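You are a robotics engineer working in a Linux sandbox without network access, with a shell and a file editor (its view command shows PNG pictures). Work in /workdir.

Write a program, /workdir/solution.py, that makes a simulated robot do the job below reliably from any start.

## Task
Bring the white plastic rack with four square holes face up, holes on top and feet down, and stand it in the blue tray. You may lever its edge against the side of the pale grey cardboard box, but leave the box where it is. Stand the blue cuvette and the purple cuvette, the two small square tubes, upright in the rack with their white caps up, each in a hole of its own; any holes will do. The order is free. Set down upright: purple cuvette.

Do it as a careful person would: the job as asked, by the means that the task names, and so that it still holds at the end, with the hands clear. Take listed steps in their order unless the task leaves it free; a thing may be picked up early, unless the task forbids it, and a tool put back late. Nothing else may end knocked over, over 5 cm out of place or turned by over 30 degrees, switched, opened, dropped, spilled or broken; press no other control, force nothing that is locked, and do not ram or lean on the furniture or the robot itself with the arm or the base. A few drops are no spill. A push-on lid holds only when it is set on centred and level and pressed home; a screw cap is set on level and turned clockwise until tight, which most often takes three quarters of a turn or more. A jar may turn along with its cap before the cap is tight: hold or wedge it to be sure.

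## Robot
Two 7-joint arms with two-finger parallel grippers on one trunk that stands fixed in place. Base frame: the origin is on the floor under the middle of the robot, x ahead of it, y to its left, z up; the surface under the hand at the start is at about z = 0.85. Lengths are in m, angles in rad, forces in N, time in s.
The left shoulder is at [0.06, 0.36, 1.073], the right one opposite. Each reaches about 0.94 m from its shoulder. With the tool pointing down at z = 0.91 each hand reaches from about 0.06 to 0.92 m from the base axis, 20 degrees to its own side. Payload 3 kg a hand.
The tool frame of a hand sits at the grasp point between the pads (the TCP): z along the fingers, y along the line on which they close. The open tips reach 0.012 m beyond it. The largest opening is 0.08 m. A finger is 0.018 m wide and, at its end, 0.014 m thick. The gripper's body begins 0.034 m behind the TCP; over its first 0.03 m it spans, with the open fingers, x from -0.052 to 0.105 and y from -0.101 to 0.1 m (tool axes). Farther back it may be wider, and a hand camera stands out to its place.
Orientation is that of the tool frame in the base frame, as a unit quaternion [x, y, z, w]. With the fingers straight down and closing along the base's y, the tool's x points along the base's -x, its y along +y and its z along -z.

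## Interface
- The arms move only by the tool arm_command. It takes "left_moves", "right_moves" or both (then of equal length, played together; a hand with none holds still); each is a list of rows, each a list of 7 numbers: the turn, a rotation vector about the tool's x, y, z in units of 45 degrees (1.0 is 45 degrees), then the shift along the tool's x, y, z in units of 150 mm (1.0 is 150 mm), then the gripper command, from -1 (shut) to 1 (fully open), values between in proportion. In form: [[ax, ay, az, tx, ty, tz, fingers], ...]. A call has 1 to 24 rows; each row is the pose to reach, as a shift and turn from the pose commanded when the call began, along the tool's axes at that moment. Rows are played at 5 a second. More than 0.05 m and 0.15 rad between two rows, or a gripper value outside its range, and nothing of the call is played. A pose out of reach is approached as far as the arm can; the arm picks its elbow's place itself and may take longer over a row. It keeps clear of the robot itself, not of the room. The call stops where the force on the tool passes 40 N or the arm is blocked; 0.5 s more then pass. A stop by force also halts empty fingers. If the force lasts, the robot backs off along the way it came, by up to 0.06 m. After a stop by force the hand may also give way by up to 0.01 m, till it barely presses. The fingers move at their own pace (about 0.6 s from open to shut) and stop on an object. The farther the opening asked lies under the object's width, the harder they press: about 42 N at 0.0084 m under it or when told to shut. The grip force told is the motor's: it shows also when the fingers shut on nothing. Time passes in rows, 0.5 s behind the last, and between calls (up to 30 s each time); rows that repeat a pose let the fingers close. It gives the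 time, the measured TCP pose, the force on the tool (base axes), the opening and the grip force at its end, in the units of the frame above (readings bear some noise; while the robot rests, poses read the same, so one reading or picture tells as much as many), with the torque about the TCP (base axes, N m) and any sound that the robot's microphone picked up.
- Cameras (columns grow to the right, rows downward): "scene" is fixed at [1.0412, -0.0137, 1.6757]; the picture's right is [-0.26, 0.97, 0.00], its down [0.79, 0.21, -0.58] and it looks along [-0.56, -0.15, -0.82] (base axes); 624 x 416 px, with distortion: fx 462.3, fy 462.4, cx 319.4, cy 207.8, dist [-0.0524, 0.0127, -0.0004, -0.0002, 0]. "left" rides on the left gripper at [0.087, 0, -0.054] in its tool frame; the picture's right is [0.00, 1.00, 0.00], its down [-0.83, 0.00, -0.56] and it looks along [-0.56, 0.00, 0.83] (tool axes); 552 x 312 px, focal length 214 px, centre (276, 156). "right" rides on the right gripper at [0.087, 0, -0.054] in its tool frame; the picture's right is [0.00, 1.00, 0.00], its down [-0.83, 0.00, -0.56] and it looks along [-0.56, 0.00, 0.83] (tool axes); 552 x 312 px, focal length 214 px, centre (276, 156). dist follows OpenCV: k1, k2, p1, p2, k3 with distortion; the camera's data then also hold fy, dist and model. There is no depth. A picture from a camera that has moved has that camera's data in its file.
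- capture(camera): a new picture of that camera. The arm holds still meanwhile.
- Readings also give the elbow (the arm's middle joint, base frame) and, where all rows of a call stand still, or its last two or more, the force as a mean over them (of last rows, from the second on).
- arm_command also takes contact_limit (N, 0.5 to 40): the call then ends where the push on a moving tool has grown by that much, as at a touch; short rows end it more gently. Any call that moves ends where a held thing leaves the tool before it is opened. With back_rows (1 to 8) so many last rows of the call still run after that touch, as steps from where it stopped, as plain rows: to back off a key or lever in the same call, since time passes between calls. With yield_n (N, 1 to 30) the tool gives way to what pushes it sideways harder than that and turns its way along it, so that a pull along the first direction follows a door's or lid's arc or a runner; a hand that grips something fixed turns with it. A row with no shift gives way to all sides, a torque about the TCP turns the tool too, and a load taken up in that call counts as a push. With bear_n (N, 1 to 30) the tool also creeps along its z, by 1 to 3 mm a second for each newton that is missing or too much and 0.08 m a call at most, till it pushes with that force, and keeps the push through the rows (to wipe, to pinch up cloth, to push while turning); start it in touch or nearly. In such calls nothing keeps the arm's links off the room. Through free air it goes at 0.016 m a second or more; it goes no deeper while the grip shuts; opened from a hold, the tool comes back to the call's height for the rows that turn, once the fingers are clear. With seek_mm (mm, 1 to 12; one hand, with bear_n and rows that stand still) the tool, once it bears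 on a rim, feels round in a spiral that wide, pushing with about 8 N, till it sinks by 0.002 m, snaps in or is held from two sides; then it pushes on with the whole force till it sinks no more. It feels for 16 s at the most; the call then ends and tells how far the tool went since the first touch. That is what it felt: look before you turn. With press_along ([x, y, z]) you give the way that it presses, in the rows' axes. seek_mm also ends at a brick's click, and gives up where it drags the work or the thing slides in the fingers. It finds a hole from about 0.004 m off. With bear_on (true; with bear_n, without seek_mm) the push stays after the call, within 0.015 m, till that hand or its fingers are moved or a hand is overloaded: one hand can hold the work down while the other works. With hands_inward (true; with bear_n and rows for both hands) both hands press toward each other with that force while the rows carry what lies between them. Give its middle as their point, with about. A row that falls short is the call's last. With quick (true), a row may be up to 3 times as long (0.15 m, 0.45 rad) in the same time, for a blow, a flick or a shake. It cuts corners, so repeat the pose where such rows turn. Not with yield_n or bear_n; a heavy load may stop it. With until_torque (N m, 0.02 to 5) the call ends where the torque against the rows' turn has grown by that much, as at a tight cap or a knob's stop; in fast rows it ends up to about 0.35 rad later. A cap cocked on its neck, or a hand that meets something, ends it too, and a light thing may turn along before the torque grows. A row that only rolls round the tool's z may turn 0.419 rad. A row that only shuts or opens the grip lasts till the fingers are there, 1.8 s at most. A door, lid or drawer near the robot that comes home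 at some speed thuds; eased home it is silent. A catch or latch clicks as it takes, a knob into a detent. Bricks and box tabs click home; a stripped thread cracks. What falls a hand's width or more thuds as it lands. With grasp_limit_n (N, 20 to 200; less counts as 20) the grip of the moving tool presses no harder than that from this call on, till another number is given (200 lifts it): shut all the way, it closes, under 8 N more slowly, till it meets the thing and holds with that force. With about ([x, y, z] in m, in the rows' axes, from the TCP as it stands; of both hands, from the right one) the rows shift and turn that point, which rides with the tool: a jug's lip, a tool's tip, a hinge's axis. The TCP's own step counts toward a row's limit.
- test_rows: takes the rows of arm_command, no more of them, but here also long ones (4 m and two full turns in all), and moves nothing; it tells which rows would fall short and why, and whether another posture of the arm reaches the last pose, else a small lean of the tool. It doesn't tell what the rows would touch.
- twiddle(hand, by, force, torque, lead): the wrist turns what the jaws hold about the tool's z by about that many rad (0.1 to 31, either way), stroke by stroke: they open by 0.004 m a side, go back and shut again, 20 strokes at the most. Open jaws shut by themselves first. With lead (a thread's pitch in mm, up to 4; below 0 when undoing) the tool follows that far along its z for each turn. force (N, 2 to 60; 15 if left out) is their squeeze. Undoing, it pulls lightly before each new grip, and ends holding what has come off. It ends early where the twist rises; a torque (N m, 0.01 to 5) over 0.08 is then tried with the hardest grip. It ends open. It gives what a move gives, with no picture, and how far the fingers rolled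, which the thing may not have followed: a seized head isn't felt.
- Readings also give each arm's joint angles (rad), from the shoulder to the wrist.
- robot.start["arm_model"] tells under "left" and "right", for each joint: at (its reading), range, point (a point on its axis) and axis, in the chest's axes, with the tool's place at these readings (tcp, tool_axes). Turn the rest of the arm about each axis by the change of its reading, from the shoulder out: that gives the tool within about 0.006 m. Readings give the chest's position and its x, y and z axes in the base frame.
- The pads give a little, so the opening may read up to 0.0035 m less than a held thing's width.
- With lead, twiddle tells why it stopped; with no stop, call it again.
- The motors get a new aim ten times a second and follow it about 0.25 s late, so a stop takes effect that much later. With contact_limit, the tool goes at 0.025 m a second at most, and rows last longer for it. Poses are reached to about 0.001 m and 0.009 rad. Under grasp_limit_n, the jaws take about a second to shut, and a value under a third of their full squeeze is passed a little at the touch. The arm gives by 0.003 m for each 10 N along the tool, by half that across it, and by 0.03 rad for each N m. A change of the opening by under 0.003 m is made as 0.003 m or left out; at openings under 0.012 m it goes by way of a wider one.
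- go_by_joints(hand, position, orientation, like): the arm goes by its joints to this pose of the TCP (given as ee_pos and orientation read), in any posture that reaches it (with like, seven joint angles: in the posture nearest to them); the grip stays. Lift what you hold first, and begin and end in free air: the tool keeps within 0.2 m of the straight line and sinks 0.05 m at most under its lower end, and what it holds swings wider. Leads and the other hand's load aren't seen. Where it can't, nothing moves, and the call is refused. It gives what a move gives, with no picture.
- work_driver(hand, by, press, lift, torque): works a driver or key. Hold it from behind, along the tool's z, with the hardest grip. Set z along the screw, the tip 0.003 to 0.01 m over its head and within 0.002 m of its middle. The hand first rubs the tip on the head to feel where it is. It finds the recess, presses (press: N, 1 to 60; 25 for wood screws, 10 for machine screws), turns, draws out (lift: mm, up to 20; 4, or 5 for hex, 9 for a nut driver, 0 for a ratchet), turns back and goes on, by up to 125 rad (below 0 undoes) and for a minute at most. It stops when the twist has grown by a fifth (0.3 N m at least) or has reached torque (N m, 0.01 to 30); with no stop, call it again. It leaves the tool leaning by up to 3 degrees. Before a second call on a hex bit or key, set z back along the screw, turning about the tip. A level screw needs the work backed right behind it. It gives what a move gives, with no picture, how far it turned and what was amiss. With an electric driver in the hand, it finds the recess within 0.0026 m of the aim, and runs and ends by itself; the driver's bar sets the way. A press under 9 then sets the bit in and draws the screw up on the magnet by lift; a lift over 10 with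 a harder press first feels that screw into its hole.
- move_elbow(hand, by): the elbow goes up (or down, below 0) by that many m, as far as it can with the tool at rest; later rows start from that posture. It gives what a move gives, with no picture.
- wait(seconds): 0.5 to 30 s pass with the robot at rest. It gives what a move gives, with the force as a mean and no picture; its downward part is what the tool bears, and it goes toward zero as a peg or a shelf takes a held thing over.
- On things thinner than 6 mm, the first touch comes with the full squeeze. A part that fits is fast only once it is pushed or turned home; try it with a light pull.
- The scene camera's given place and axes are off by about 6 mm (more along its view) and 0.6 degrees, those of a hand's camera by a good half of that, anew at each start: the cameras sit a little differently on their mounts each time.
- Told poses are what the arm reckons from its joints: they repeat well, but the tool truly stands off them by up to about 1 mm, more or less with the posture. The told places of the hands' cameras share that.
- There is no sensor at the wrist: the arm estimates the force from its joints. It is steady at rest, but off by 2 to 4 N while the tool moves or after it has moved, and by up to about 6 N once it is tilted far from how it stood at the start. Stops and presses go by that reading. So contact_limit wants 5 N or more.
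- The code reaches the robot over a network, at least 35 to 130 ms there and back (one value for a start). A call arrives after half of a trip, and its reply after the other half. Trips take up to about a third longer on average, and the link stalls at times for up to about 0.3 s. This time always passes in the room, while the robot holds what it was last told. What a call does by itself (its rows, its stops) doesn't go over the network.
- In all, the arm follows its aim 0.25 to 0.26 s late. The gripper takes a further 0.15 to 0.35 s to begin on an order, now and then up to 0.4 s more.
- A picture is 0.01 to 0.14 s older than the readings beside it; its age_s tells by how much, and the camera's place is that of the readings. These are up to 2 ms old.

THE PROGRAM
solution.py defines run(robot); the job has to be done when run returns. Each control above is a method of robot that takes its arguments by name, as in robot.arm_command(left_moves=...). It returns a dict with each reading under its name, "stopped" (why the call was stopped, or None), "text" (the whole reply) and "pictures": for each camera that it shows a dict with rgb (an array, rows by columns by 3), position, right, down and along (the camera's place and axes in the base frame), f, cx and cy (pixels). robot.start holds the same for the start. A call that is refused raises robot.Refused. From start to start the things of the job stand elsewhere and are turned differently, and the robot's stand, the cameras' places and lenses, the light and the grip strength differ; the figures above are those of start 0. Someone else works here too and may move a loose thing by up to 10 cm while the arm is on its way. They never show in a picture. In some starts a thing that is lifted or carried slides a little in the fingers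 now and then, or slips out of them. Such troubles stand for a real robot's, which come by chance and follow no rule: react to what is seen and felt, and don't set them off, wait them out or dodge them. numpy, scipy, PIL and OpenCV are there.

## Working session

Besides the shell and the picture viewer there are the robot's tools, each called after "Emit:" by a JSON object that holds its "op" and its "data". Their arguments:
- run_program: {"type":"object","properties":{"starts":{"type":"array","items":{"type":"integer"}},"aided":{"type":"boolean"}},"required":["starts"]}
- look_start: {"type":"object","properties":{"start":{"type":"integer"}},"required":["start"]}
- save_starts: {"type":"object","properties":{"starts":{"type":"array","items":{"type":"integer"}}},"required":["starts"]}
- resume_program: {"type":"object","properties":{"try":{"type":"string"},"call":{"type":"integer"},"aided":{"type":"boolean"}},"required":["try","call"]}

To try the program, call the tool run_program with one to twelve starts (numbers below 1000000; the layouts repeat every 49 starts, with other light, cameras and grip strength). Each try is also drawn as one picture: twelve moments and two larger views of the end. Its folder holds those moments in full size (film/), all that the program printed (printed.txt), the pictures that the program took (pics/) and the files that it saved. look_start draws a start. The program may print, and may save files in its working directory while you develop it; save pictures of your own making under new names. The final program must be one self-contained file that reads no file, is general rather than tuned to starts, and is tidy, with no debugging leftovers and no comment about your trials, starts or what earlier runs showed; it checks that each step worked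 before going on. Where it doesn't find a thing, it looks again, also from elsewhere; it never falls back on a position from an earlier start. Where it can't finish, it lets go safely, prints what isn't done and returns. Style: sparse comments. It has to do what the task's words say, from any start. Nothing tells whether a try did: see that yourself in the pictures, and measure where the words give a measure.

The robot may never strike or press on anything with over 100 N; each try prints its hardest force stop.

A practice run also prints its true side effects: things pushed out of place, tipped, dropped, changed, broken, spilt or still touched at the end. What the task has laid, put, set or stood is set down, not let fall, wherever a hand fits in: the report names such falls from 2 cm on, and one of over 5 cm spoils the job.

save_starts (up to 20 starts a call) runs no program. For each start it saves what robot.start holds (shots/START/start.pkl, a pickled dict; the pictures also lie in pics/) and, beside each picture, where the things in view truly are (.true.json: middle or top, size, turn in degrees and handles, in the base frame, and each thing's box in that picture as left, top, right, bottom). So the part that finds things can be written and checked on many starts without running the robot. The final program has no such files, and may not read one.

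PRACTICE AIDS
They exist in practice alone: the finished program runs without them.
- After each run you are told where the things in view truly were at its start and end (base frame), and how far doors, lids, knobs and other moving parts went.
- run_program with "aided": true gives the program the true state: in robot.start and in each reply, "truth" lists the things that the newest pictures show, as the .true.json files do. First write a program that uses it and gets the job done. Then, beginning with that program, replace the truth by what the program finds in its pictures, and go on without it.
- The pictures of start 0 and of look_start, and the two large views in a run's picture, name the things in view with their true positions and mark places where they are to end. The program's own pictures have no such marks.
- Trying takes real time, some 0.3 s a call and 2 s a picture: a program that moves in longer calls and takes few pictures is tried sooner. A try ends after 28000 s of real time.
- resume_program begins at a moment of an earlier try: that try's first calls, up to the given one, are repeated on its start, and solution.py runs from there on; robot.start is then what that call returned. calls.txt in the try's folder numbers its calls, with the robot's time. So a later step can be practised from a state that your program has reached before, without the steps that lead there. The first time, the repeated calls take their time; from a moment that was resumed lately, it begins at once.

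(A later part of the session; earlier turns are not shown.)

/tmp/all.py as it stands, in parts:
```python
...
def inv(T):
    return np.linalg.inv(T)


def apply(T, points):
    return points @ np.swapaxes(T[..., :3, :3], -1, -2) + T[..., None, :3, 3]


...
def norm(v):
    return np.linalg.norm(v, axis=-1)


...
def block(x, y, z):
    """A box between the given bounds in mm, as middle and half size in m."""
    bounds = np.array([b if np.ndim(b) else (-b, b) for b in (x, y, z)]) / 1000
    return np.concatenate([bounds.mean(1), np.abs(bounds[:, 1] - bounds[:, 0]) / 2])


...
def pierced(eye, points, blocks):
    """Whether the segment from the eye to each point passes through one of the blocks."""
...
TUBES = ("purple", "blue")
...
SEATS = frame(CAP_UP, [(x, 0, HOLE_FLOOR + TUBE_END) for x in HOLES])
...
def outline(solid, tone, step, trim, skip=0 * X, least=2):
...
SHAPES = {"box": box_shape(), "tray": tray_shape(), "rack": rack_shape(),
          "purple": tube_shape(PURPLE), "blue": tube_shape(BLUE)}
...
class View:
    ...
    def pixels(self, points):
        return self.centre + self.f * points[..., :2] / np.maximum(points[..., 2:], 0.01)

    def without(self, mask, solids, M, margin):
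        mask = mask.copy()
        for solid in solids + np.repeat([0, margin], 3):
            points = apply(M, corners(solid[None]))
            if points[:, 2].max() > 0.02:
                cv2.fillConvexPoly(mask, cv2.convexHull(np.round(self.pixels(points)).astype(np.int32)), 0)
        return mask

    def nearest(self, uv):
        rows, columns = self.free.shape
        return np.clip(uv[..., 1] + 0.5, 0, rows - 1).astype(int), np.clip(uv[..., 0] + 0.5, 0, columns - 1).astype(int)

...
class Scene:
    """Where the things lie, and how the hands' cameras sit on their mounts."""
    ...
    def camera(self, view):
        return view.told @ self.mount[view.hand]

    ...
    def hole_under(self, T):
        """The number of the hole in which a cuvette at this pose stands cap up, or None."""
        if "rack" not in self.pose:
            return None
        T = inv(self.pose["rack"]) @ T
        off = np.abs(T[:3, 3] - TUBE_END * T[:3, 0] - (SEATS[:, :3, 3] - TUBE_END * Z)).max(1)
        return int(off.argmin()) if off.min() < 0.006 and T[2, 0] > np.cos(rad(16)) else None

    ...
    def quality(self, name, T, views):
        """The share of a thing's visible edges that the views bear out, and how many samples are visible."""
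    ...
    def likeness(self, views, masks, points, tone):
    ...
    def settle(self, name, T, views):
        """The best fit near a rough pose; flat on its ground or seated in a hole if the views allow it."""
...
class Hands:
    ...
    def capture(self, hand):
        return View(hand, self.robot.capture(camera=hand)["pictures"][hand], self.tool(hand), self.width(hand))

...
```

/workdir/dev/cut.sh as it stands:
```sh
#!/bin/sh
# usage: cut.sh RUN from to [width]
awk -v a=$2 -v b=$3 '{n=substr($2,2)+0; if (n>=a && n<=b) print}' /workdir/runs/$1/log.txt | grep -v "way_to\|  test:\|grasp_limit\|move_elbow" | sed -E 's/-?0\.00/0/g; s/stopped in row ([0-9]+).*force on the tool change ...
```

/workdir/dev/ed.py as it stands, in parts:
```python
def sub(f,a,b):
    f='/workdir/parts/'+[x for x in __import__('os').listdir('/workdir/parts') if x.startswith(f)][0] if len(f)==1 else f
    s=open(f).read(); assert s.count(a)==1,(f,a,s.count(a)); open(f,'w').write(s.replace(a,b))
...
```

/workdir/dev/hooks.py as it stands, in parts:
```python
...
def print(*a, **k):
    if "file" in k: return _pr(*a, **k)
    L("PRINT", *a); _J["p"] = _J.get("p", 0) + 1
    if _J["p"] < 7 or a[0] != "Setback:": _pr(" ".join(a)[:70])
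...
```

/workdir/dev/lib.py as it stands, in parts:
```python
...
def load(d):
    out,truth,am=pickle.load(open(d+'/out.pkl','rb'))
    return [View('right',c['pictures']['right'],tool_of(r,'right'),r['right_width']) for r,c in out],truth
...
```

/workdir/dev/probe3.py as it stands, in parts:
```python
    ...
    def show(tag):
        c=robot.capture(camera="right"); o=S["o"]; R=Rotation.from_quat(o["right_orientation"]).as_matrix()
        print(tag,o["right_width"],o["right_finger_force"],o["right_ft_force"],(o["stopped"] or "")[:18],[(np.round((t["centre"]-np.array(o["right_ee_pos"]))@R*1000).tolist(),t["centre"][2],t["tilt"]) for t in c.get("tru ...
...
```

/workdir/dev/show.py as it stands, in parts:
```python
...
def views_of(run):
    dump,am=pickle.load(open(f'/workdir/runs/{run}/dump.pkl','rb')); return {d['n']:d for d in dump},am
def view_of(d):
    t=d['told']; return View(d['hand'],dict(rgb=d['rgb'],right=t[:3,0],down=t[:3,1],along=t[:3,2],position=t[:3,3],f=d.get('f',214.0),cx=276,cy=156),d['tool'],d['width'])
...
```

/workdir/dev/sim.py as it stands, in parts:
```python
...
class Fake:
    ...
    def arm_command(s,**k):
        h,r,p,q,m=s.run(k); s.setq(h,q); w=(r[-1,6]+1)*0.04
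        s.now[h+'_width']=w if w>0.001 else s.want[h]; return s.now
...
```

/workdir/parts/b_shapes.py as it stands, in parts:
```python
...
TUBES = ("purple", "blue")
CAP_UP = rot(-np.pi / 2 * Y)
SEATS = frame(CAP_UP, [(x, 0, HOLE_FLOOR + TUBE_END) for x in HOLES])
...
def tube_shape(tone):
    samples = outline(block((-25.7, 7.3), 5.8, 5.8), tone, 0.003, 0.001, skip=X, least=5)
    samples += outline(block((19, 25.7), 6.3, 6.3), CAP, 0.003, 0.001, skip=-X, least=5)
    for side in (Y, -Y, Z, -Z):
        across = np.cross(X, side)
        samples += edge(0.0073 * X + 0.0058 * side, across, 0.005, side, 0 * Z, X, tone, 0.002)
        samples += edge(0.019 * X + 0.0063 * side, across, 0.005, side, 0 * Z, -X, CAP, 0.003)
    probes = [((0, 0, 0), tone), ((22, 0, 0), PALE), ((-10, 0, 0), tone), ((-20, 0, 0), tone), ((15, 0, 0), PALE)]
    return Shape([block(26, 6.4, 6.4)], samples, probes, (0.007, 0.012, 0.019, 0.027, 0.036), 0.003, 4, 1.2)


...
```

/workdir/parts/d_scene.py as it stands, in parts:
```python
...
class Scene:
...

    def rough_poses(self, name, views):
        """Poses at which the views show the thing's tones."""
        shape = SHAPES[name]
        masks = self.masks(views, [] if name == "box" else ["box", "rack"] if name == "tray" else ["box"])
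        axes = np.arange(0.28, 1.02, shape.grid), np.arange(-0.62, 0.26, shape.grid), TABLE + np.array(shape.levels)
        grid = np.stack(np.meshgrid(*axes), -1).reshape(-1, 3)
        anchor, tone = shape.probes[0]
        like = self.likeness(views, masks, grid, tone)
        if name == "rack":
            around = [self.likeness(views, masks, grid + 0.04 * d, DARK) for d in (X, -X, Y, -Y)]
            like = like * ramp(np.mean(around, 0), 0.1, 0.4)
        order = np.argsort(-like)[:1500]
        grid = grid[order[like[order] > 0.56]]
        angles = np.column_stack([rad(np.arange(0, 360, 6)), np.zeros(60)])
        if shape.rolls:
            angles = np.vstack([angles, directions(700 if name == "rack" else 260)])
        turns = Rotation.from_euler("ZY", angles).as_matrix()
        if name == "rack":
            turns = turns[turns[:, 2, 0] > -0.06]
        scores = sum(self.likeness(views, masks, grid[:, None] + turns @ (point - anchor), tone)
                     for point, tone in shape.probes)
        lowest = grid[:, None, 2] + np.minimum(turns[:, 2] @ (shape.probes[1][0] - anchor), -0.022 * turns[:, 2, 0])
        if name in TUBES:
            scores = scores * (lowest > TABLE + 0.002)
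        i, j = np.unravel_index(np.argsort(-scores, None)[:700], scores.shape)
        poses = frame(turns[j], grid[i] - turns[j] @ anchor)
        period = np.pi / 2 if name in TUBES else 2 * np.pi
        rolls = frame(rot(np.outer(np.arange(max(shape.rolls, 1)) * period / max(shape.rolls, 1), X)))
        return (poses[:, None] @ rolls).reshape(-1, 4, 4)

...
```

View /workdir/runs/016_start34/film.png

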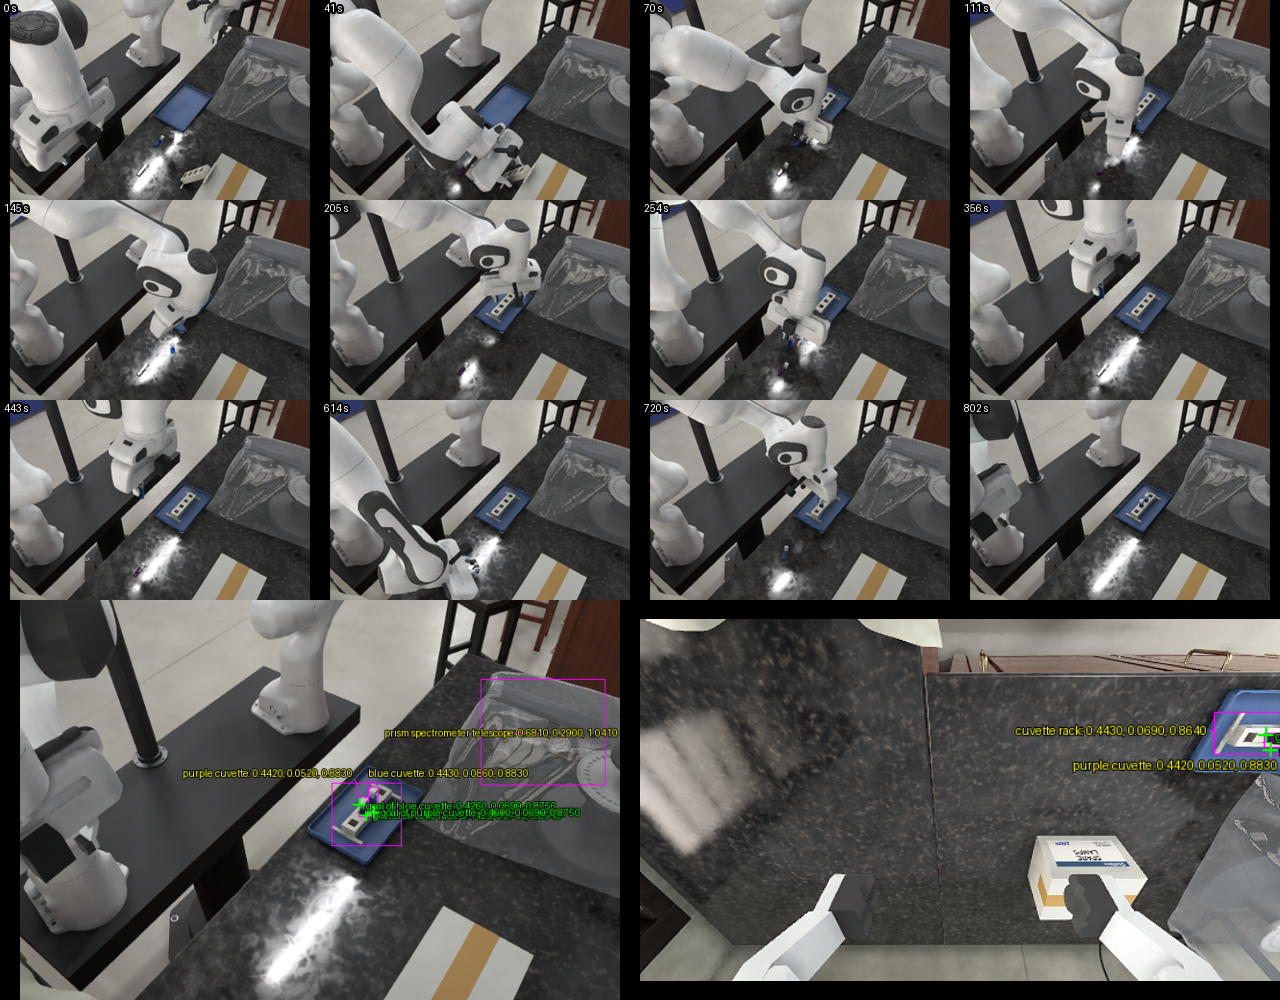

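```bash
cd /workdir && cat > dev/probe4.py <<'E'
import numpy as np
from collections import Counter
from scipy.spatial.transform import Rotation as Ro
def run(robot):
    rng=np.random.default_rng(2)
    g=lambda w:w/0.04-1
    def move(t=(0,0,0),r=(0,0,0),w=0.031,n=2,ramp=False,**k):
        return robot.arm_command(right_moves=[[*(np.array(r)/45*((i+1)/n if ramp else 1)),*(np.array(t)/150*((i+1)/n if ramp else 1)),g(w)] for i in range(n)],**k)
    def truth():
        c=robot.capture(camera="right")
        return [np.array(t["centre"]) for t in c.get("truth",[]) if "blue cuv" in t["name"]][0]
    o=robot.start; R0=Ro.from_quat(o["right_orientation"]); c=truth(); ws=[]
    ax=np.cross(R0.apply([0,1,0]),[0,0,1]); ax*=np.sign(ax[1]); ax/=np.linalg.norm(ax)
    for k in range(150):
        a=rng.choice([15,20,25,30,35]); R=R0*Ro.from_rotvec([0,np.radians(a-15)*SIGN,0])
        z=R.apply([0,0,1]); x=R.apply([1,0,0])
        p=c+ax*(rng.choice([.017,.02])+rng.uniform(-.001,.001))-0.005*z+R.apply([0,rng.uniform(-.001,.001),0])
        p[2]=0.8512+0.012*abs(z[2])+0.009*abs(x[2])+rng.uniform(0,.001)
        Rn=Ro.from_quat(o["right_orientation"])
        move(Rn.inv().apply(p-o["right_ee_pos"])*1000,np.degrees((Rn.inv()*R).as_rotvec()),n=4,ramp=True,contact_limit=9)
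        o=move(w=0,n=4,grasp_limit_n=28); ws.append(round(o["right_width"]*1000,1))
        if k==0: print(a,z,ws)
        o=move(w=0.034,n=4)
        if k%6==5 or not 11.5<ws[-1]<12.8:
            c=truth(); off=R.inv().apply(c-o["right_ee_pos"])[1]
            if abs(off)>0.005 or not 11.5<ws[-1]<12.8: print("odd",k,a,ws[-1],c,off)
            if abs(off)>0.007: break
    print(sorted(Counter(ws).items()),c)
SIGN=1
E
cp dev/probe4.py solution.py; OMP_NUM_THREADS=1 python3 - <<'E'
import pickle,glob,numpy as np
from scipy.spatial.transform import Rotation as Ro
d=pickle.load(open('runs/016_start34/dump.pkl','rb'))[0]
T=[x for x in d if x['n']==52][0]['tool']; print((Ro.from_matrix(T[:3,:3])*Ro.from_rotvec([0,.2,0])).apply([0,0,1]))
ws=[]
for f in sorted(glob.glob('runs/01*/dump.pkl')):
    d=pickle.load(open(f,'rb'))[0]
    ws+=[round(x['width']*1000,1) for x in d if x['held'].get(x['hand'],[0])[0]=='rack']
print(np.unique(ws,return_counts=True))
E
```

```text
[-1.88474057e-04 -6.65490171e-02 -9.97783139e-01]
(array([ 7.6,  7.7,  7.8, 31.5, 31.6, 31.7, 31.8, 31.9, 32. , 32.1, 32.2]), array([  1,   3,   3,   2,   3,   9,  10,  27, 449,  12,   1]))
```

```bash
cd /workdir && sed -i 's/^SIGN=1/SIGN=-1/' dev/probe4.py && cp dev/probe4.py solution.py
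```

```text
(no output)
```

Emit:
{"op": "resume_program", "data": {"try": "016_start34", "call": 49, "aided": true}}

```text
start 34: the program ran to its end; ended at 817 s after 476 calls; force stops 0; side effects: none; picture: runs/020_start34/film.png
truly, at the start (base frame, m): cuvette rack middle [0.644, -0.193, 0.922], turned 180.0 degrees; coupon tray top [0.442, 0.07, 0.854], turned -91.0 degrees; blue cuvette middle [0.46, -0.124, 0.856], turned -180.0 degrees; purple cuvette middle [0.48, -0.244, 0.856], turned -180.0 degrees; prism spectrometer telescope middle [0.681, 0.29, 1.041], turned to 0.0 degrees (shut 0.0, open 70.0); blue specimen tray middle [0.442, 0.07, 0.858], turned -91.0 degrees; spectrometer cover middle [0.805, 0.297, 0.997], its own corners [[1.005, 0.551, 0.906], [0.616, 0.385, 0.854], [0.517, 0.115, 0.85], [1.1, 0.215, 0.85]], 42% lying open; box of spare lamps middle [0.751, -0.2, 0.91], turned -90.0 degrees
truly, at the end (base frame, m): cuvette rack middle [0.442, 0.106, 0.864], turned 89.0 degrees; coupon tray top [0.443, 0.082, 0.854], turned -90.0 degrees; blue cuvette middle [0.472, -0.151, 0.856], turned -179.0 degrees; purple cuvette middle [0.48, -0.244, 0.856], turned -180.0 degrees; blue specimen tray middle [0.443, 0.082, 0.858], turned -90.0 degrees; box of spare lamps middle [0.751, -0.2, 0.91], turned -90.0 degrees; prism spectrometer telescope middle [0.681, 0.29, 1.041], turned to 0.0 degrees (shut 0.0, open 70.0)
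truly, parts that move: prism spectrometer telescope turns from 0 (shut) to 70 (open) degrees: 0 at the start, 0 to 0 on the way, 0 at the end
35 [ 0.00262343 -0.57749324 -0.81639125] [12.3]
[(12.0, 10), (12.3, 139), (12.6, 1)] [ 0.472 -0.151  0.856]
```

```bash
cd /workdir && cat dev/ed.py dev/lib.py && cat > dev/t_col.py <<'E'
exec(open('/workdir/dev/show.py').read())
import glob
np.set_printoptions(precision=2,suppress=True,linewidth=200)
NM={'purple':'purple cuvette','blue':'blue cuvette'}
def colour(sc,name,T,views):
    pts=apply(T,np.outer([-0.02,-0.015,-0.01,-0.005,0,0.004],X)); vals=[]
    for v in views:
        cam=sc.camera(v); m=v.free
        seen=apply(inv(cam),pts); at=v.nearest(v.pixels(seen)); ok=(m[at]>0)&(seen[:,2]>0.03)
        for n,P in sc.pose.items():
            if n!=name and n!='tray': ok&=~pierced(apply(inv(P),cam[None,:3,3])[0],apply(inv(P),pts),SHAPES[n].solids)
        vals+=list(v.tones[at+(SHAPES[name].probes[0][1],)][ok])
    return np.mean(vals) if vals else np.nan
good={n:[] for n in TUBES}; bad={n:[] for n in TUBES}
for f in sorted(glob.glob('runs/01[56]*/dump.pkl')):
    D,_=views_of(f.split('/')[1])
    for k,d in list(D.items())[::2]:
        if d['held'] or not d['truth']: continue
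        v=view_of(d); sc=Scene(); sc.pose=dict(d['pose']); sc.mount=d['mount']
        for n in TUBES:
            t=d['truth'].get(NM[n])
            if n in sc.pose and t and norm(sc.pose[n][:3,3]-t['centre'])<0.003:
                q,c=sc.quality(n,sc.pose[n],[v])
                if c>15: good[n].append((colour(sc,n,sc.pose[n],[v]),q,f[5:-9],k))
            if 'rack' in sc.pose and sc.pose['rack'][2,2]>0.99 and t:
                for T in sc.pose['rack']@SEATS:
                    if norm(T[:3,3]-t['centre'])>0.02:
                        q,c=sc.quality(n,T,[v])
                        if c>15: bad[n].append((colour(sc,n,T,[v]),q,f[5:-9],k))
for n in TUBES:
    for nm,L in(('good',good[n]),('bad',bad[n])):
        a=np.array([l[:2] for l in L]); a=a[np.isfinite(a[:,0])]
        print(n,nm,len(a),'col',np.percentile(a[:,0],[0,1,3,10,50,90,97,99,100]),'q',np.percentile(a[:,1],[0,1,3,10,50,90,97,99,100]))
    print(sorted([(round(float(c),2),round(q,2),r,k) for c,q,r,k in bad[n] if q>0.42],key=lambda x:-x[1])[:10])
    print(sorted([(round(float(c),2),round(q,2),r,k) for c,q,r,k in good[n] if c<0.5])[:10])
E
OMP_NUM_THREADS=1 python3 dev/t_col.py; sh dev/cut.sh 016_start45 855 880 200
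```

```text
def sub(f,a,b):
    f='/workdir/parts/'+[x for x in __import__('os').listdir('/workdir/parts') if x.startswith(f)][0] if len(f)==1 else f
    s=open(f).read(); assert s.count(a)==1,(f,a,s.count(a)); open(f,'w').write(s.replace(a,b))
def between(f,a,b,new):
    f='/workdir/parts/'+[x for x in __import__('os').listdir('/workdir/parts') if x.startswith(f)][0] if len(f)==1 else f
    s=open(f).read(); assert s.count(a)==1,(a,s.count(a)); i=s.index(a); j=s.index(b,i+1) if b else len(s); open(f,'w').write(s[:i]+new+s[j:])
import sys,glob,pickle,os
src=''.join(open(f).read() for f in sorted(glob.glob('/workdir/parts/*.py')))
exec(compile(src,'/tmp/all.py','exec'),globals()); open('/tmp/all.py','w').write(src)
NAMES={'box':'box of spare lamps','tray':'blue specimen tray','rack':'cuvette rack','purple':'purple cuvette','blue':'blue cuvette'}
def tool_of(r,h): return frame(Rotation.from_quat(r[h+'_orientation']).as_matrix(),r[h+'_ee_pos'])
def load(d):
    out,truth,am=pickle.load(open(d+'/out.pkl','rb'))
    return [View('right',c['pictures']['right'],tool_of(r,'right'),r['right_width']) for r,c in out],truth
def true_pose(n,t):
    yaw=rad(t['yaw']); p=t['centre']
    if n in('box','tray'): return frame(rot(Z*yaw),p)
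    if n in TUBES: return frame(rot(Z*np.pi/2),[p[0],p[1],0.8564])
    if t['tilt']==180: return frame(rot(Z*yaw)@rot(X*np.pi),p)
    return frame(rot(Z*yaw)@rot(Y*rad(t['tilt'])),p)
def draw(view,cam,things,S=2,found=False):
    im=cv2.resize(view.rgb[:,:,::-1].astype(np.uint8),None,fx=S,fy=S,interpolation=cv2.INTER_CUBIC)
    for n,T in things.items():
        sh=SHAPES[n]; M=inv(cam)@T
        m=view.match(sh,M,[(SHAPES[o],inv(cam)@U) for o,U in things.items() if o!=n],2)
        r,pts,_=view.misses(sh,M,m)
        for u,rr,s in zip(view.pixels(pts),r,m[3]):
            cv2.circle(im,tuple(int(round(a*16)) for a in (u+0.5)*S-0.5),int(16*max(1,S/3)),(0,200,0) if abs(rr)<1.2 and s>0.2 else (0,0,255),-1,cv2.LINE_AA,4)
    return im
1079.6 c857 seek purple 4v (719.0 24.1 882.5|x -0.01 -0.03 1.00 z 1.00 0.03 0.01) q0.43/156 ERR[1545. 598.1 876.5] tilt89 
1079.6 c857 identify 4v missing ['purple'] box:0.97/322 tray:0.99/336 rack:0.95/432 ERR[ 1.3 1. -0.4] tilt0 blue:0.82/160 ERR[ 2.1 1.1 -2.6] tilt0 undone ['purple'] 
1098.5 c872 seek purple 3v (718.0 23.6 882.8|x -0.01 -0.02 1.00 z 1.00 0.03 0.01) q0.62/74 ERR[1544. 597.6 876.8] tilt89 
1098.5 c872 identify 3v missing [] box:0.89/100 tray:0.98/290 rack:0.90/357 ERR[ 0.4 0.5 -0.5] tilt0 blue:0.91/63 ERR[ 0.7 0.4 -0.2] tilt0 purple:0.59/63 ERR[1544. 597.6 876.8] tilt89 undone [] 
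1105.2 c876 PRINT Done: the rack stands in the tray with both cuvettes in it.Traceback (most recent call last):
  File "/workdir/dev/t_col.py", line 1, in <module>
    exec(open('/workdir/dev/show.py').read())
    ~~~~^^^^^^^^^^^^^^^^^^^^^^^^^^^^^^^^^^^^^
  File "<string>", line 8, in <module>
IndexError: list index out of range
```

```bash
cd /workdir && sed -i "1s/.*/exec(open('\/workdir\/dev\/show.py').read().split('if __name__')[0])/" dev/t_col.py && OMP_NUM_THREADS=1 python3 dev/t_col.py;  OMP_NUM_THREADS=1 python3 dev/show.py /tmp/a.png 3 016_start45 861,176,60,376,220,2m 865,176,60,376,220,2m 872,176,60,376,220,2m
```

```text
purple good 280 col [0.   0.   0.16 0.68 1.   1.   1.   1.   1.  ] q [0.09 0.19 0.33 0.56 0.76 0.88 0.9  0.93 0.94]
purple bad 1092 col [0. 0. 0. 0. 0. 0. 0. 0. 1.] q [0.   0.   0.   0.01 0.1  0.43 0.57 0.63 0.75]
[(0.0, np.float64(0.75), '015_start32', 271), (nan, np.float64(0.71), '016_start16', 210), (0.0, np.float64(0.69), '015_start16', 1643), (0.0, np.float64(0.68), '015_start16', 1105), (0.0, np.float64(0.68), '015_start16', 1602), (0.0, np.float64(0.66), '015_start16', 1536), (0.0, np.float64(0.65), '015_start16', 153), (0.0, np.float64(0.65), '015_start16', 757), (0.0, np.float64(0.65), '015_start16', 2079), (0.0, np.float64(0.64), '015_start16', 576)]
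[(0.0, np.float64(0.16), '015_start25', 73), (0.0, np.float64(0.17), '015_start32', 79), (0.0, np.float64(0.23), '015_start31', 74), (0.0, np.float64(0.24), '016_start26', 87), (0.03, np.float64(0.81), '015_start22', 114), (0.06, np.float64(0.53), '016_start34', 272), (0.08, np.float64(0.33), '016_start34', 250), (0.1, np.float64(0.33), '016_start34', 385), (0.16, np.float64(0.57), '016_start34', 138), (0.16, np.float64(0.59), '016_start34', 101)]
blue good 167 col [0.   0.18 0.4  0.5  0.76 1.   1.   1.   1.  ] q [0.08 0.3  0.38 0.51 0.79 0.92 0.93 0.93 0.94]
blue bad 1094 col [0.   0.   0.   0.   0.   0.02 0.31 0.56 1.  ] q [0.   0.   0.   0.01 0.11 0.43 0.57 0.63 0.75]
[(0.0, np.float64(0.75), '015_start32', 271), (0.0, np.float64(0.69), '015_start16', 1643), (0.0, np.float64(0.68), '015_start16', 1105), (0.0, np.float64(0.68), '015_start16', 1602), (0.0, np.float64(0.66), '015_start16', 1536), (0.0, np.float64(0.65), '015_start16', 153), (0.0, np.float64(0.65), '015_start16', 757), (0.0, np.float64(0.65), '015_start16', 2079), (0.0, np.float64(0.64), '015_start16', 576), (0.0, np.float64(0.64), '015_start16', 1919)]
[(0.0, np.float64(0.47), '016_start12', 265), (0.18, np.float64(0.67), '016_start34', 604), (0.19, np.float64(0.08), '016_start12', 191), (0.2, np.float64(0.71), '016_start45', 811), (0.22, np.float64(0.79), '016_start45', 709), (0.4, np.float64(0.72), '016_start13', 163), (0.41, np.float64(0.83), '015_start32', 452), (0.44, np.float64(0.69), '016_start16', 97), (0.45, np.float64(0.52), '016_start45', 720), (0.45, np.float64(0.75), '016_start45', 655)]
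```

```bash
cd /workdir && python3 - <<'E'
exec(open('dev/ed.py').read())
sub('d','''    def rough_poses(self, name, views):''','''    def tint(self, name, T, views):
        """How plainly the views show a cuvette's colour above the rack; one half where they cannot tell."""
        masks = [view.without(mask, CAP_BLOCK[None], inv(self.camera(view)) @ T, 0.001)
                 for view, mask in zip(views, self.masks(views, set(TUBES) - {name}))]
        liquid = apply(T, np.outer([-0.006, -0.003, 0, 0.003], X))
        return self.likeness(views, masks, liquid, SHAPES[name].probes[0][1]).mean()

    def rough_poses(self, name, views):''')
sub('b','''CAP_UP = rot''','''CAP_BLOCK = block((19, 25.7), 6.3, 6.3)
CAP_UP = rot''')
sub('b','outline(block((19, 25.7), 6.3, 6.3), CAP,','outline(CAP_BLOCK, CAP,')
s=open('dev/t_col.py').read()
s=s.replace("colour(sc,n,sc.pose[n],[v])","sc.tint(n,sc.pose[n],[v])").replace("colour(sc,n,T,[v])","sc.tint(n,T,[v])").replace("if n in sc.pose and t and","if n in sc.pose and sc.hole_under(sc.pose[n]) is not None and t and").replace("[::2]","").replace("round(q,2)","round(float(q),2)").replace("if q>0.42]","if q>0.42 and c>0.25]").replace("key=lambda x:-x[1]","key=lambda x:-x[0]")
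open('dev/t_col.py','w').write(s)
E
OMP_NUM_THREADS=1 python3 dev/t_col.py
```

```text
purple good 71 col [0.37 0.41 0.43 0.48 0.8  0.88 0.88 0.88 0.88] q [0.11 0.17 0.24 0.42 0.63 0.78 0.83 0.91 0.93]
purple bad 2398 col [0.12 0.12 0.12 0.12 0.12 0.5  0.5  0.5  0.88] q [0.   0.   0.   0.01 0.12 0.46 0.57 0.64 0.75]
[(0.5, 0.52, '015_start16', 47), (0.5, 0.56, '015_start16', 50), (0.5, 0.57, '015_start16', 70), (0.5, 0.49, '015_start16', 88), (0.5, 0.54, '015_start16', 91), (0.5, 0.49, '015_start16', 109), (0.5, 0.53, '015_start16', 112), (0.5, 0.51, '015_start16', 129), (0.5, 0.49, '015_start16', 132), (0.5, 0.55, '015_start16', 150)]
[(0.37, 0.6, '016_start26', 231), (0.43, 0.46, '015_start9', 153), (0.43, 0.59, '015_start21', 312), (0.43, 0.65, '016_start16', 210), (0.43, 0.74, '016_start34', 557), (0.46, 0.47, '015_start21', 176), (0.47, 0.49, '016_start24', 180), (0.48, 0.73, '016_start34', 607)]
blue good 182 col [0.25 0.35 0.41 0.54 0.73 0.88 0.88 0.88 0.88] q [0.08 0.3  0.35 0.5  0.75 0.85 0.89 0.91 0.93]
blue bad 2233 col [0.12 0.12 0.12 0.12 0.12 0.5  0.5  0.55 0.88] q [0.   0.   0.   0.01 0.11 0.47 0.58 0.64 0.75]
[(0.7, 0.46, '015_start37', 144), (0.5, 0.52, '015_start16', 47), (0.5, 0.56, '015_start16', 50), (0.5, 0.57, '015_start16', 70), (0.5, 0.49, '015_start16', 88), (0.5, 0.54, '015_start16', 91), (0.5, 0.49, '015_start16', 109), (0.5, 0.53, '015_start16', 112), (0.5, 0.51, '015_start16', 129), (0.5, 0.49, '015_start16', 132)]
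[(0.25, 0.69, '015_start4', 124), (0.27, 0.08, '016_start12', 191), (0.36, 0.59, '016_start12', 262), (0.38, 0.35, '015_start31', 206), (0.41, 0.32, '015_start32', 161), (0.41, 0.71, '016_start45', 811), (0.41, 0.79, '016_start45', 709), (0.41, 0.8, '016_start45', 602), (0.42, 0.66, '016_start45', 659), (0.5, 0.68, '015_start32', 354)]
```

```bash
cd /workdir && cat > /tmp/t.py <<'E'
exec(open('/workdir/dev/show.py').read().split('if __name__')[0])
for f in sorted(glob.glob('runs/01[156]*/dump.pkl')):
    D,_=views_of(f.split('/')[1]); L=list(D.values())[-3:]; d=L[-1]
    sc=Scene(); sc.pose=dict(d['pose']); sc.mount=d['mount']; V=[view_of(x) for x in L]
    print(f[5:-9],[(n[0],round(float(sc.tint(n,sc.settle(n,sc.pose[n],V).pose,V)),2)) for n in TUBES if n in sc.pose],end='; ')
E
OMP_NUM_THREADS=1 python3 /tmp/t.py; echo; grep PRINT runs/016_start12/log.txt runs/016_start16/log.txt | cut -c1-200
```

```text
011_start11 [('p', 0.89), ('b', 0.65)]; 011_start2 [('p', 0.73), ('b', 0.66)]; 011_start38 [('p', 0.95), ('b', 0.76)]; 011_start41 [('p', 0.79), ('b', 0.76)]; 011_start6 [('p', 0.73), ('b', 0.71)]; 011_start7 [('p', 0.77), ('b', 0.74)]; 015_start16 [('p', 0.82), ('b', 0.5)]; 015_start21 [('p', 0.73), ('b', 0.85)]; 015_start22 [('p', 0.77), ('b', 0.76)]; 015_start25 [('p', 0.81), ('b', 0.72)]; 015_start31 [('p', 0.74), ('b', 0.72)]; 015_start32 [('p', 0.77), ('b', 0.59)]; 015_start37 [('p', 0.77), ('b', 0.8)]; 015_start38 [('p', 0.87), ('b', 0.76)]; 015_start4 [('p', 0.79), ('b', 0.72)]; 015_start9 [('p', 0.71), ('b', 0.74)]; 016_start12 [('p', 0.72), ('b', 0.76)]; 016_start13 [('p', 0.82), ('b', 0.64)]; 016_start16 [('p', 0.68), ('b', 0.66)]; 016_start24 [('p', 0.75), ('b', 0.72)]; 016_start26 [('p', 0.62), ('b', 0.7)]; 016_start29 [('p', 0.78), ('b', 0.78)]; 016_start34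 [('p', 0.72), ('b', 0.74)]; 016_start40 [('p', 0.79), ('b', 0.76)]; 016_start43 [('p', 0.81), ('b', 0.71)]; 016_start45 [('b', 0.6)]; 
runs/016_start12/log.txt: 141.2 c100 PRINT Setback: the purple is not seen where it was
runs/016_start12/log.txt: 333.7 c249 PRINT Setback: not found: purple
runs/016_start12/log.txt: 409.1 c310 PRINT Setback: not found: purple
runs/016_start12/log.txt: 473.6 c363 PRINT Setback: not found: purple
runs/016_start12/log.txt: 613.1 c456 PRINT Done: the rack stands in the tray with both cuvettes in it.
runs/016_start16/log.txt: 169.2 c117 PRINT Setback: the robot refuses a move: row 1 steps farther than a row can; nothing moved
runs/016_start16/log.txt: 308.7 c214 PRINT Done: the rack stands in the tray with both cuvettes in it.
```

```bash
cd /workdir && sh dev/cut.sh 016_start12 84 125 230 | head -24; echo ...; sh dev/cut.sh 016_start12 126 400 200 | grep "seek purple\|PRINT" | head -24; echo; sh dev/cut.sh 016_start16 105 120 260; sed -n 110,119p runs/016_start16/calls.txt
```

```text
 132.4 c095 identify 3v missing [] box:0.79/18 tray:0.99/294 purple:0.88/40 ERR[1.1 0.6 0.4] tilt89 rack:0.92/343 ERR[ 0.3 1.4 -0.2] tilt0 blue:0.81/123 ERR[-0.3 2.5 0.4] tilt0 undone ['purple'] 
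 132.4 c096 plan_pick right purple at (531.1 -293.4 856.4|x -0.01 1.00 0 z 0 0 1.00) tool (530.9 -271.3 865.9|x -0.01 0.91 -0.42 z 0 -0.42 -0.91) grip (-16.0 0.0 18.0|x 0.91 0 -0.42 z -0.42 0 -0.91) open 0.031 
 141.2 c100 refit purple d[14.2 6.3 0.7] r[0.3 0.1 3.8] q0.15/52 ERR[-18.7 -60.1 1. ] tilt89 
 141.2 c100 seek purple 1v (556.0 -238.1 856.3|x 0.01 1.00 0 z 0 0 1.00) q0.66/60 ERR[ -8. -11.1 0.3] tilt89 
 141.2 c100 PRINT Setback: the purple is not seen where it was
 154.2 c111 seek purple 3v (563.9 -225.8 856.3|x 0.01 1.00 0 z 0 0 1.00) q0.94/179 ERR[-0.1 1.2 0.3] tilt89 
 154.2 c111 identify 3v missing [] box:0.96/79 tray:0.97/159 purple:0.94/179 ERR[-0.1 1.2 0.3] tilt89 rack:0.85/266 ERR[ 0.2 2.7 -1.7] tilt0 blue:0.86/53 ERR[-0.1 4.1 -1.7] tilt0 undone ['purple'] 
 154.2 c112 plan_pick right purple at (563.9 -225.8 856.3|x 0.01 1.00 0 z 0 0 1.00) tool (564.1 -204.5 865.1|x 0.01 0.97 -0.26 z 0 -0.26 -0.97) grip (-18.3 0.0 14.0|x 0.97 0 -0.26 z -0.26 0 -0.97) open 0.031 
 163.8 c115 refit purple d[-0.7 0.7 -0. ] r[0. 0. 1.3] q0.71/52 ERR[-0.8 1.9 0.2] tilt89 
 164.8 c117 right {9} z0.8647 e1.31 w0.0306 0.0 [-0.1, 1.6, -1.2] []
 172.8 c122 in_hand purple (-19.1 0.0 14.3|x 0.96 0 -0.27 z -0.27 0 -0.96) d[0.1 0. 0.5] r[-0. 0.5 0. ] q0.42/15 ERR[-0.2 1.4 -0.5] tilt89 
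 172.8 c123 plan_place right bench (571.5 -190.0 876.0|x 0 0 1.00 z -0.50 -0.87 0) tool (567.3 -197.2 933.1|x 0.13 0.22 0.97 z 0.48 0.84 -0.26) top 0.963 
 178.3 c125 in_hand purple (-18.9 0.0 14.5|x 0.96 0 -0.26 z -0.26 0 -0.96) d[0.2 0. 0.8] r[-0. 0.4 0. ] q0.81/15 ERR[0.6 1.5 0. ] tilt1 
...
 266.0 c197 seek purple 3v (503.0 -38.7 876.1|x -0.11 -0.34 -0.93 z -0.68 -0.66 0.32) q0.32/87 ERR[-51. 46.3 -90.9] tilt0 
 283.3 c210 seek purple 4v (733.7 -157.8 871.9|x 0.20 -0.28 -0.94 z -0.97 0.04 -0.22) q0.36/122 ERR[ 5.7 45.2 -284.1] tilt0 
 306.8 c228 seek purple 5v (522.7 -33.1 883.0|x -0.01 -0.02 1.00 z -0.98 -0.21 -0.01) q0.41/171 ERR[ 36.7 -63.1 -84. ] tilt0 
 325.5 c243 seek purple 4v (523.0 -32.8 883.0|x -0.01 -0.02 1.00 z -0.98 -0.22 -0.02) q0.38/118 ERR[ 95. 36.2 -183. ] tilt0 
 333.7 c249 seek purple 2v (456.7 -46.9 882.8|x 0 0 1.00 z -0.98 -0.21 0) q0/0 ERR[-213.3 344.1 -203.2] tilt1 
 333.7 c249 PRINT Setback: not found: purple
 345.1 c259 seek purple 3v (523.7 -33.0 883.3|x -0.02 -0.03 1.00 z -0.98 -0.20 -0.02) q0.47/104 ERR[ 42.7 85. -82.7] tilt0 
 360.0 c271 seek purple 4v (522.8 -32.9 882.7|x -0.01 -0.02 1.00 z -0.98 -0.20 -0.02) q0.41/134 ERR[-206.2 170.1 -273.3] tilt1 
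 382.4 c289 seek purple 5v (523.5 -33.0 883.1|x 0 -0.01 1.00 z -0.98 -0.22 -0.01) q0.39/170 ERR[ 35.5 -63. -82.9] tilt0 
 400.2 c303 seek purple 4v (522.9 -32.8 883.0|x -0.01 -0.01 1.00 z -0.98 -0.22 -0.01) q0.38/111 ERR[ 95.9 36.2 -182. ] tilt0 
 409.1 c310 seek purple 2v (456.7 -47.0 882.8|x 0 0 1.00 z -0.98 -0.21 0) q0/0 ERR[-213.3 344. -202.2] tilt0 
 409.1 c310 PRINT Setback: not found: purple
 424.7 c324 seek purple 4v (522.2 -32.7 883.1|x -0.02 -0.02 1.00 z -0.98 -0.21 -0.02) q0.41/134 ERR[-205.8 170.3 -271.9] tilt0 
 447.6 c342 seek purple 5v (523.1 -33.1 883.1|x 0 -0.01 1.00 z -0.98 -0.21 -0.01) q0.42/169 ERR[ 36.1 -64.1 -82.9] tilt0 
 465.2 c356 seek purple 4v (522.6 -33.2 883.2|x -0.01 -0.02 1.00 z -0.98 -0.22 -0.01) q0.36/126 ERR[ 95.6 35.8 -180.8] tilt0 
 473.6 c363 seek purple 2v (456.4 -47.2 882.8|x 0 0 1.00 z -0.98 -0.21 0) q0/0 ERR[-233.6 274.8 26.8] tilt89 
 473.6 c363 PRINT Setback: not found: purple
 488.4 c376 seek purple 4v (691.8 -319.5 856.3|x 0.79 0.62 0 z 0 0 1.00) q0.94/197 ERR[1.8 2.5 0.3] tilt89 

 158.6 c107 right {} z0.9939 e1.12 w0.0800 0.0 [1.2, -0.4, 0.4] ['right hand out of reach, approached as far as the arm can: row 1 (row 1: the arm is stretched; short by 0.011 m and 0.122 rad)']
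 162.0 c110 identify 3v missing [] box:0.97/84 tray:0.99/269 purple:0/0 ERR[ 0. 0.9 -0.4] tilt89 rack:0.88/358 ERR[ 0.5 0.3 -0.6] tilt0 blue:0.84/110 ERR[ 0. 0.8 -0.5] tilt0 undone ['purple'] 
 162.0 c113 plan_pick right purple at (580.0 -243.1 855.6|x 0 1.00 0 z 0 0 1.00) tool (580.1 -219.6 866.1|x 0 -0.71 0.71 z 0 -0.71 -0.71) grip (9.3 -0.0 24.0|x -0.71 0 -0.71 z 0.71 0 -0.71) open 0.031 
 164.0 c115 right {} z0.9805 e1.07 w0.0312 0.0 [0.2, -0.6, -0.9] ['right hand out of reach, approached as far as the arm can: row 3 (row 3: joint 4 at its end (1 is at the shoulder); short by 0.017 m and 0.122 rad)']
 169.2 c117 REFUSED row 1 steps farther than a row can; nothing moved
 169.2 c117 PRINT Setback: the robot refuses a move: row 1 steps farther than a row can; nothing moved
110 162.1 s capture
111 162.7 s test_rows
112 162.9 s test_rows
113 163.1 s test_rows
114 164.0 s move_elbow
115 165.8 s arm_command
116 169.2 s move_elbow
117 170.8 s arm_command
118 170.9 s test_rows
119 172.4 s move_elbow
```

```bash
cd /workdir && awk '{n=substr($2,2)+0; if (n>=140 && n<=197) print}' runs/016_start12/log.txt | grep -v "way_to\|  test:\|move_elbow\|refit" | sed -E 's/-?0\.00/0/g; s/stopped in row ([0-9]+).*force on the tool changed.*/touch \1/; s/ +/ /g; s/arm_command //' | cut -c1-190 | head -30; OMP_NUM_THREADS=1 python3 - <<'E'
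import pickle,glob,numpy as np
np.set_printoptions(precision=2,suppress=True,linewidth=200)
for f in sorted(glob.glob('runs/0*/dump.pkl')):
    try: d=pickle.load(open(f,'rb'))[0]
    except Exception: continue
    seen=set(); lastg={}
    for x in d:
        h=x['held'].get(x['hand'])
        if h and h[0]!='rack': lastg[h[0]]=(x['n'],x['width'],h[1][:3,3]*1000,h[1][:3,0])
        for n in('purple','blue'):
            t=(x.get('truth') or {}).get(n+' cuvette')
            if t and (not h or h[0]!=n) and n not in seen and x['width']>0.04:
                p=(np.linalg.inv(x['tool'])@np.r_[t['centre'],1])[:3]*1000
                if np.linalg.norm(p[[0,2]])<35 and abs(p[1])<45 and t['centre'][2]>0.9: print(f[5:-9],x['n'],n,p,lastg.get(n)); seen.add(n)
E
```

```text
 203.0 c141 in_hand purple (-0.7 0.5 13.1|x 0 0 -1.00 z 0 -1.00 0) d[-0.4 0.5 -0.7] r[-0.1 0. 0. ] q0.65/31 ERR[-0.8 3. 0.6] tilt1 
 203.0 c142 plan_place right hole (457.3 -46.0 881.3|x 0 0 1.00 z 0.21 -0.98 0) tool (456.6 -46.7 954.3|x -0.98 -0.21 0 z 0 0 -1.00) top 0.954 
 206.7 c144 in_hand purple (-0.8 1.3 13.3|x 0 0 -1.00 z 0 -1.00 0) d[-0. 0.8 0.3] r[-0.2 -0.4 0.1] q0.66/31 ERR[-1.8 1.8 0.5] tilt1 
 206.7 c145 right {'contact_limit': 9} z0.9170 e1.37 w0.0129 22.6 [-0.1, 0.6, -0.9] []
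 209.6 c146 in_hand purple (-1.9 1.4 14.1|x 0.01 -0.01 -1.00 z 0 -1.00 0.01) d[-1.1 0.1 0.7] r[-0.1 -0.4 0. ] q0.77/30 ERR[-0.7 2.6 -0.1] tilt1 
 209.6 c147 right {'contact_limit': 9} z0.9174 e1.37 w0.0129 21.7 [1.4, 0.3, -0.4] []
 211.2 c148 in_hand purple (-2.8 0.8 13.8|x 0.01 0 -1.00 z 0 -1.00 0) d[-0.9 -0.6 -0.3] r[ 0. -0.1 -0. ] q0.71/31 ERR[ 0.7 2.7 -0.4] tilt1 
 213.5 c151 right {'contact_limit': 6} z0.9136 e1.37 w0.0133 22.2 [2.0, 1.3, -3.3] ["touch 6
 215.3 c151 lower 18.1 
 216.2 c153 right {'contact_limit': 9} z0.9175 e1.37 w0.0133 21.5 [1.3, 2.2, 0.0] []
 218.6 c156 in_hand purple (-2.7 0.9 14.5|x 0.01 -0.01 -1.00 z 0 -1.00 0.01) d[0.1 0.1 0.7] r[-0. 0.3 0. ] q0.81/31 ERR[-0.1 2.4 -1. ] tilt1 
 220.3 c159 right {'contact_limit': 6} z0.9136 e1.37 w0.0133 21.8 [1.1, 0.4, -1.8] ["touch 6
 222.2 c159 lower 17.4 
 223.2 c161 right {'contact_limit': 9} z0.9189 e1.38 w0.0133 22.0 [1.8, 0.2, -0.3] []
 225.7 c164 in_hand purple (-2.9 1.1 14.5|x 0.01 -0.01 -1.00 z 0 -1.00 0.01) d[-0.2 0.2 0. ] r[-0.1 -0.4 0. ] q0.80/31 ERR[ 0.8 2.9 -0.7] tilt1 
 225.7 c165 right {'contact_limit': 9} z0.9180 e1.37 w0.0133 22.3 [0.9, 1.7, -2.0] []
 226.6 c166 in_hand purple (-2.6 1.1 14.7|x 0.01 -0.01 -1.00 z 0 -1.00 0.01) d[0.3 0. 0.2] r[0. 0.2 0. ] q0.81/31 ERR[ 0.5 2.5 -0.7] tilt1 
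 228.4 c169 right {'contact_limit': 6} z0.9138 e1.37 w0.0133 22.2 [1.3, -1.2, -2.6] ["touch 7
 230.4 c169 lower 17.2 
 231.4 c171 right {'contact_limit': 9} z0.9184 e1.37 w0.0133 21.8 [2.0, 0.3, -2.0] []
 233.8 c174 in_hand purple (-2.9 1.1 14.6|x 0.01 -0.01 -1.00 z 0 -1.00 0.01) d[-0.3 0. -0.1] r[-0. 0.2 0. ] q0.74/31 ERR[ 0.9 2.9 -1.3] tilt1 
 236.1 c177 right {'contact_limit': 6} z0.9136 e1.37 w0.0136 22.6 [2.8, 2.2, -1.7] ["touch 7
 238.2 c177 lower 17.1 
 239.2 c179 right {'contact_limit': 9} z0.9184 e1.37 w0.0136 22.3 [1.1, -0.6, -2.3] []
 241.6 c182 in_hand purple (-3.0 1.3 14.5|x 0 -0.01 -1.00 z 0 -1.00 0.01) d[-0.1 0.2 -0.1] r[-0.1 0.2 0. ] q0.81/30 ERR[ 0.4 2.7 -1.3] tilt2 
 243.4 c185 right {'contact_limit': 6} z0.8971 e1.37 w0.0136 22.4 [-0.6, 0.8, -1.7] ["touch 22
 248.4 c185 lower 0.7 
 266.0 c197 seek purple 3v (503.0 -38.7 876.1|x -0.11 -0.34 -0.93 z -0.68 -0.66 0.32) q0.32/87 ERR[-51. 46.3 -90.9] tilt0 
 266.0 c197 seek blue 3v (522.9 -33.2 882.6|x 0.01 0 1.00 z -0.98 -0.21 0.01) q0.44/91 ERR[-0.1 2.8 -0.4] tilt0 
 266.0 c197 identify 3v missing ['purple', 'blue'] box:0.86/33 tray:0.94/233 rack:0.78/322 ERR[-0.5 1.7 -0.4] tilt0 undone ['purple', 'blue'] [1.5s]
016_start12 210 purple [ 0.16 34.96 14.17] (182, 0.0136, array([-2.92,  1.13, 14.64]), array([ 0.01, -0.01, -1.  ]))
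016_start34 118 blue [  2.23 -17.73  13.41] (113, 0.0151, array([15.82, -0.72,  6.95]), array([ 0.29, -0.01, -0.96]))
016_start45 575 purple [ -1.66 -32.74  13.65] (564, 0.0135, array([-1.48, -0.87, 13.57]), array([-0.  ,  0.02, -1.  ]))
```

```bash
cd /workdir && grep calibrate runs/01[56]*/log.txt | cut -c6-200 | sed 's/log.txt.*calibrate//' ; sh dev/cut.sh 016_start12 140 185 150 | grep refit; OMP_NUM_THREADS=1 python3 dev/show.py /tmp/a.png 4 016_start12 146,226,140,326,280,3m 148,226,140,326,280,3m 156,226,140,326,280,3 182,226,140,326,280,3
```

```text
015_start16/ [ 0.3 -2.2 -3.5 -2.3  0.1 -2.6] [ 0.6  2.3 -6.7 -0.7 -1.6  4.6] 
015_start21/ [  4.   -1.6 -15.   -4.3  -2.7  -1.9] [-2.6 -2.2 -0.6  0.8 -2.  -1. ] 
015_start22/ [-3.1  2.3  1.3 -6.8 -2.1  1.1] [-1.4 -1.5 -2.1 -0.   4.2  4.4] 
015_start25/ [ 2.2 -1.9 -9.7 -2.7  0.5 -1.9] [ 3.4 -2.2 -0.7 -1.7  6.7 -3.6] 
015_start31/ [ 2.2 -0.4 -1.   1.7  3.4 -3.7] [ 2.2 -2.1 -2.5  4.7  2.4  1.5] 
015_start32/ [-1.9 -1.3  0.3  1.1  2.6 -3.6] [ 0.3  5.6  0.1 -0.6 -1.3 -0.2] 
015_start37/ [  0.7   0.3  -5.9  -2.5 -10.1   2.3] [ 0.8 -0.5  1.5 -0.2  0.8  1.4] 
015_start38/ [ 1.6 -1.9  0.3 -5.6  0.9  7.3] [-1.5  1.6  0.  -4.9  0.7  4.4] 
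015_start4/ [ 1.2 -0.6  0.8 -1.5  4.2  1.6] [ 0.4 -1.6 -3.   2.7  2.3 -1.7] 
015_start9/ [ 2.9  0.2  1.   6.2  2.1 -5.5] [ 0.5 -2.  -1.2 -0.6 -5.6 -2.8] 
016_start12/ [ 1.3  0.  -1.   2.2 -1.  -2. ] [ 0.1  0.7 -0.4 -1.3  4.3 -3.6] 
016_start13/ [-2.6  1.5 -8.6  1.9 -6.7 -0.4] [ 0.8 -1.4 -2.6  2.5  0.5 -2.6] 
016_start16/ [ 0.3 -2.  -3.4 -2.7 -0.4 -0.9] [ 0.9  2.2 -6.8 -0.9 -2.4  6.5] 
016_start24/ [-1.2  0.8 -0.3  3.2  4.  -2.4] [ 1.8 -1.1  2.1  2.4  1.2 -1.6] 
016_start26/ [-2.3  2.5  1.3  2.9 -3.5 -6.6] [ 3.7  0.1 -0.7  2.  -4.4  4.8] 
016_start29/ [-1.1  0.2  3.8 -0.1  3.6 -6.6] [ 1.3 -3.4 -3.9  1.6  0.6 -1.3] 
016_start34/ [-2.6  0.1  1.8  1.8  1.6 -3.6] [-4.6 -0.1  0.1 -2.8 -0.8  1.8] 
016_start40/ [-1.6 -2.6  0.5 -1.8 -1.9  4.9] [-0.4  2.1  5.5  5.  -0.  -2.1] 
016_start43/ [-2.1 -1.   2.8  1.5  1.4 -4.4] [-1.5 -3.9  1.2  3.7  3.6 -0.2] 
016_start45/ [ 3.  -3.2 -0.8  2.2  3.  -0.6] [ 1.5 -1.4 -4.4  2.4 -3.5 -3.3] 
 206.7 c144 refit rack d[ 0.8 -0.3 0.7] r[-0.6 -0.9 -0.1] q0.91/61 ERR[ 1. 2.3 -1. ] tilt0 
 209.6 c146 refit rack d[-0.9 -1. 0.1] r[ 0. 0. -0.2] q0.87/34 ERR[ 0.2 1.3 -0.9] tilt0 
 211.2 c148 refit rack d[ 0.6 -0.7 0.2] r[ 0. 0.1 -0.4] q0.76/31 ERR[ 0.7 0.6 -0.7] tilt0 
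 218.6 c156 refit rack d[-0.5 0.6 0.1] r[0. 0. 0.3] q0.81/34 ERR[-0.8 1.2 -0.7] tilt0 
 225.7 c164 refit rack d[-0. 0. 0.1] r[0. 0. 0.1] q0.79/35 ERR[-0.8 1.3 -0.6] tilt0 
 226.6 c166 refit rack d[-0.2 -0. 0. ] r[0. 0. 0.1] q0.79/34 ERR[-1. 1.3 -0.6] tilt0 
 233.8 c174 refit rack d[ 0.1 0.1 -0.1] r[ 0. -0. -0.1] q0.81/37 ERR[-0.9 1.4 -0.6] tilt0 
 241.6 c182 refit rack d[0.1 0. 0.1] r[0. 0. 0.] q0.76/37 ERR[-0.8 1.4 -0.6] tilt0 
```

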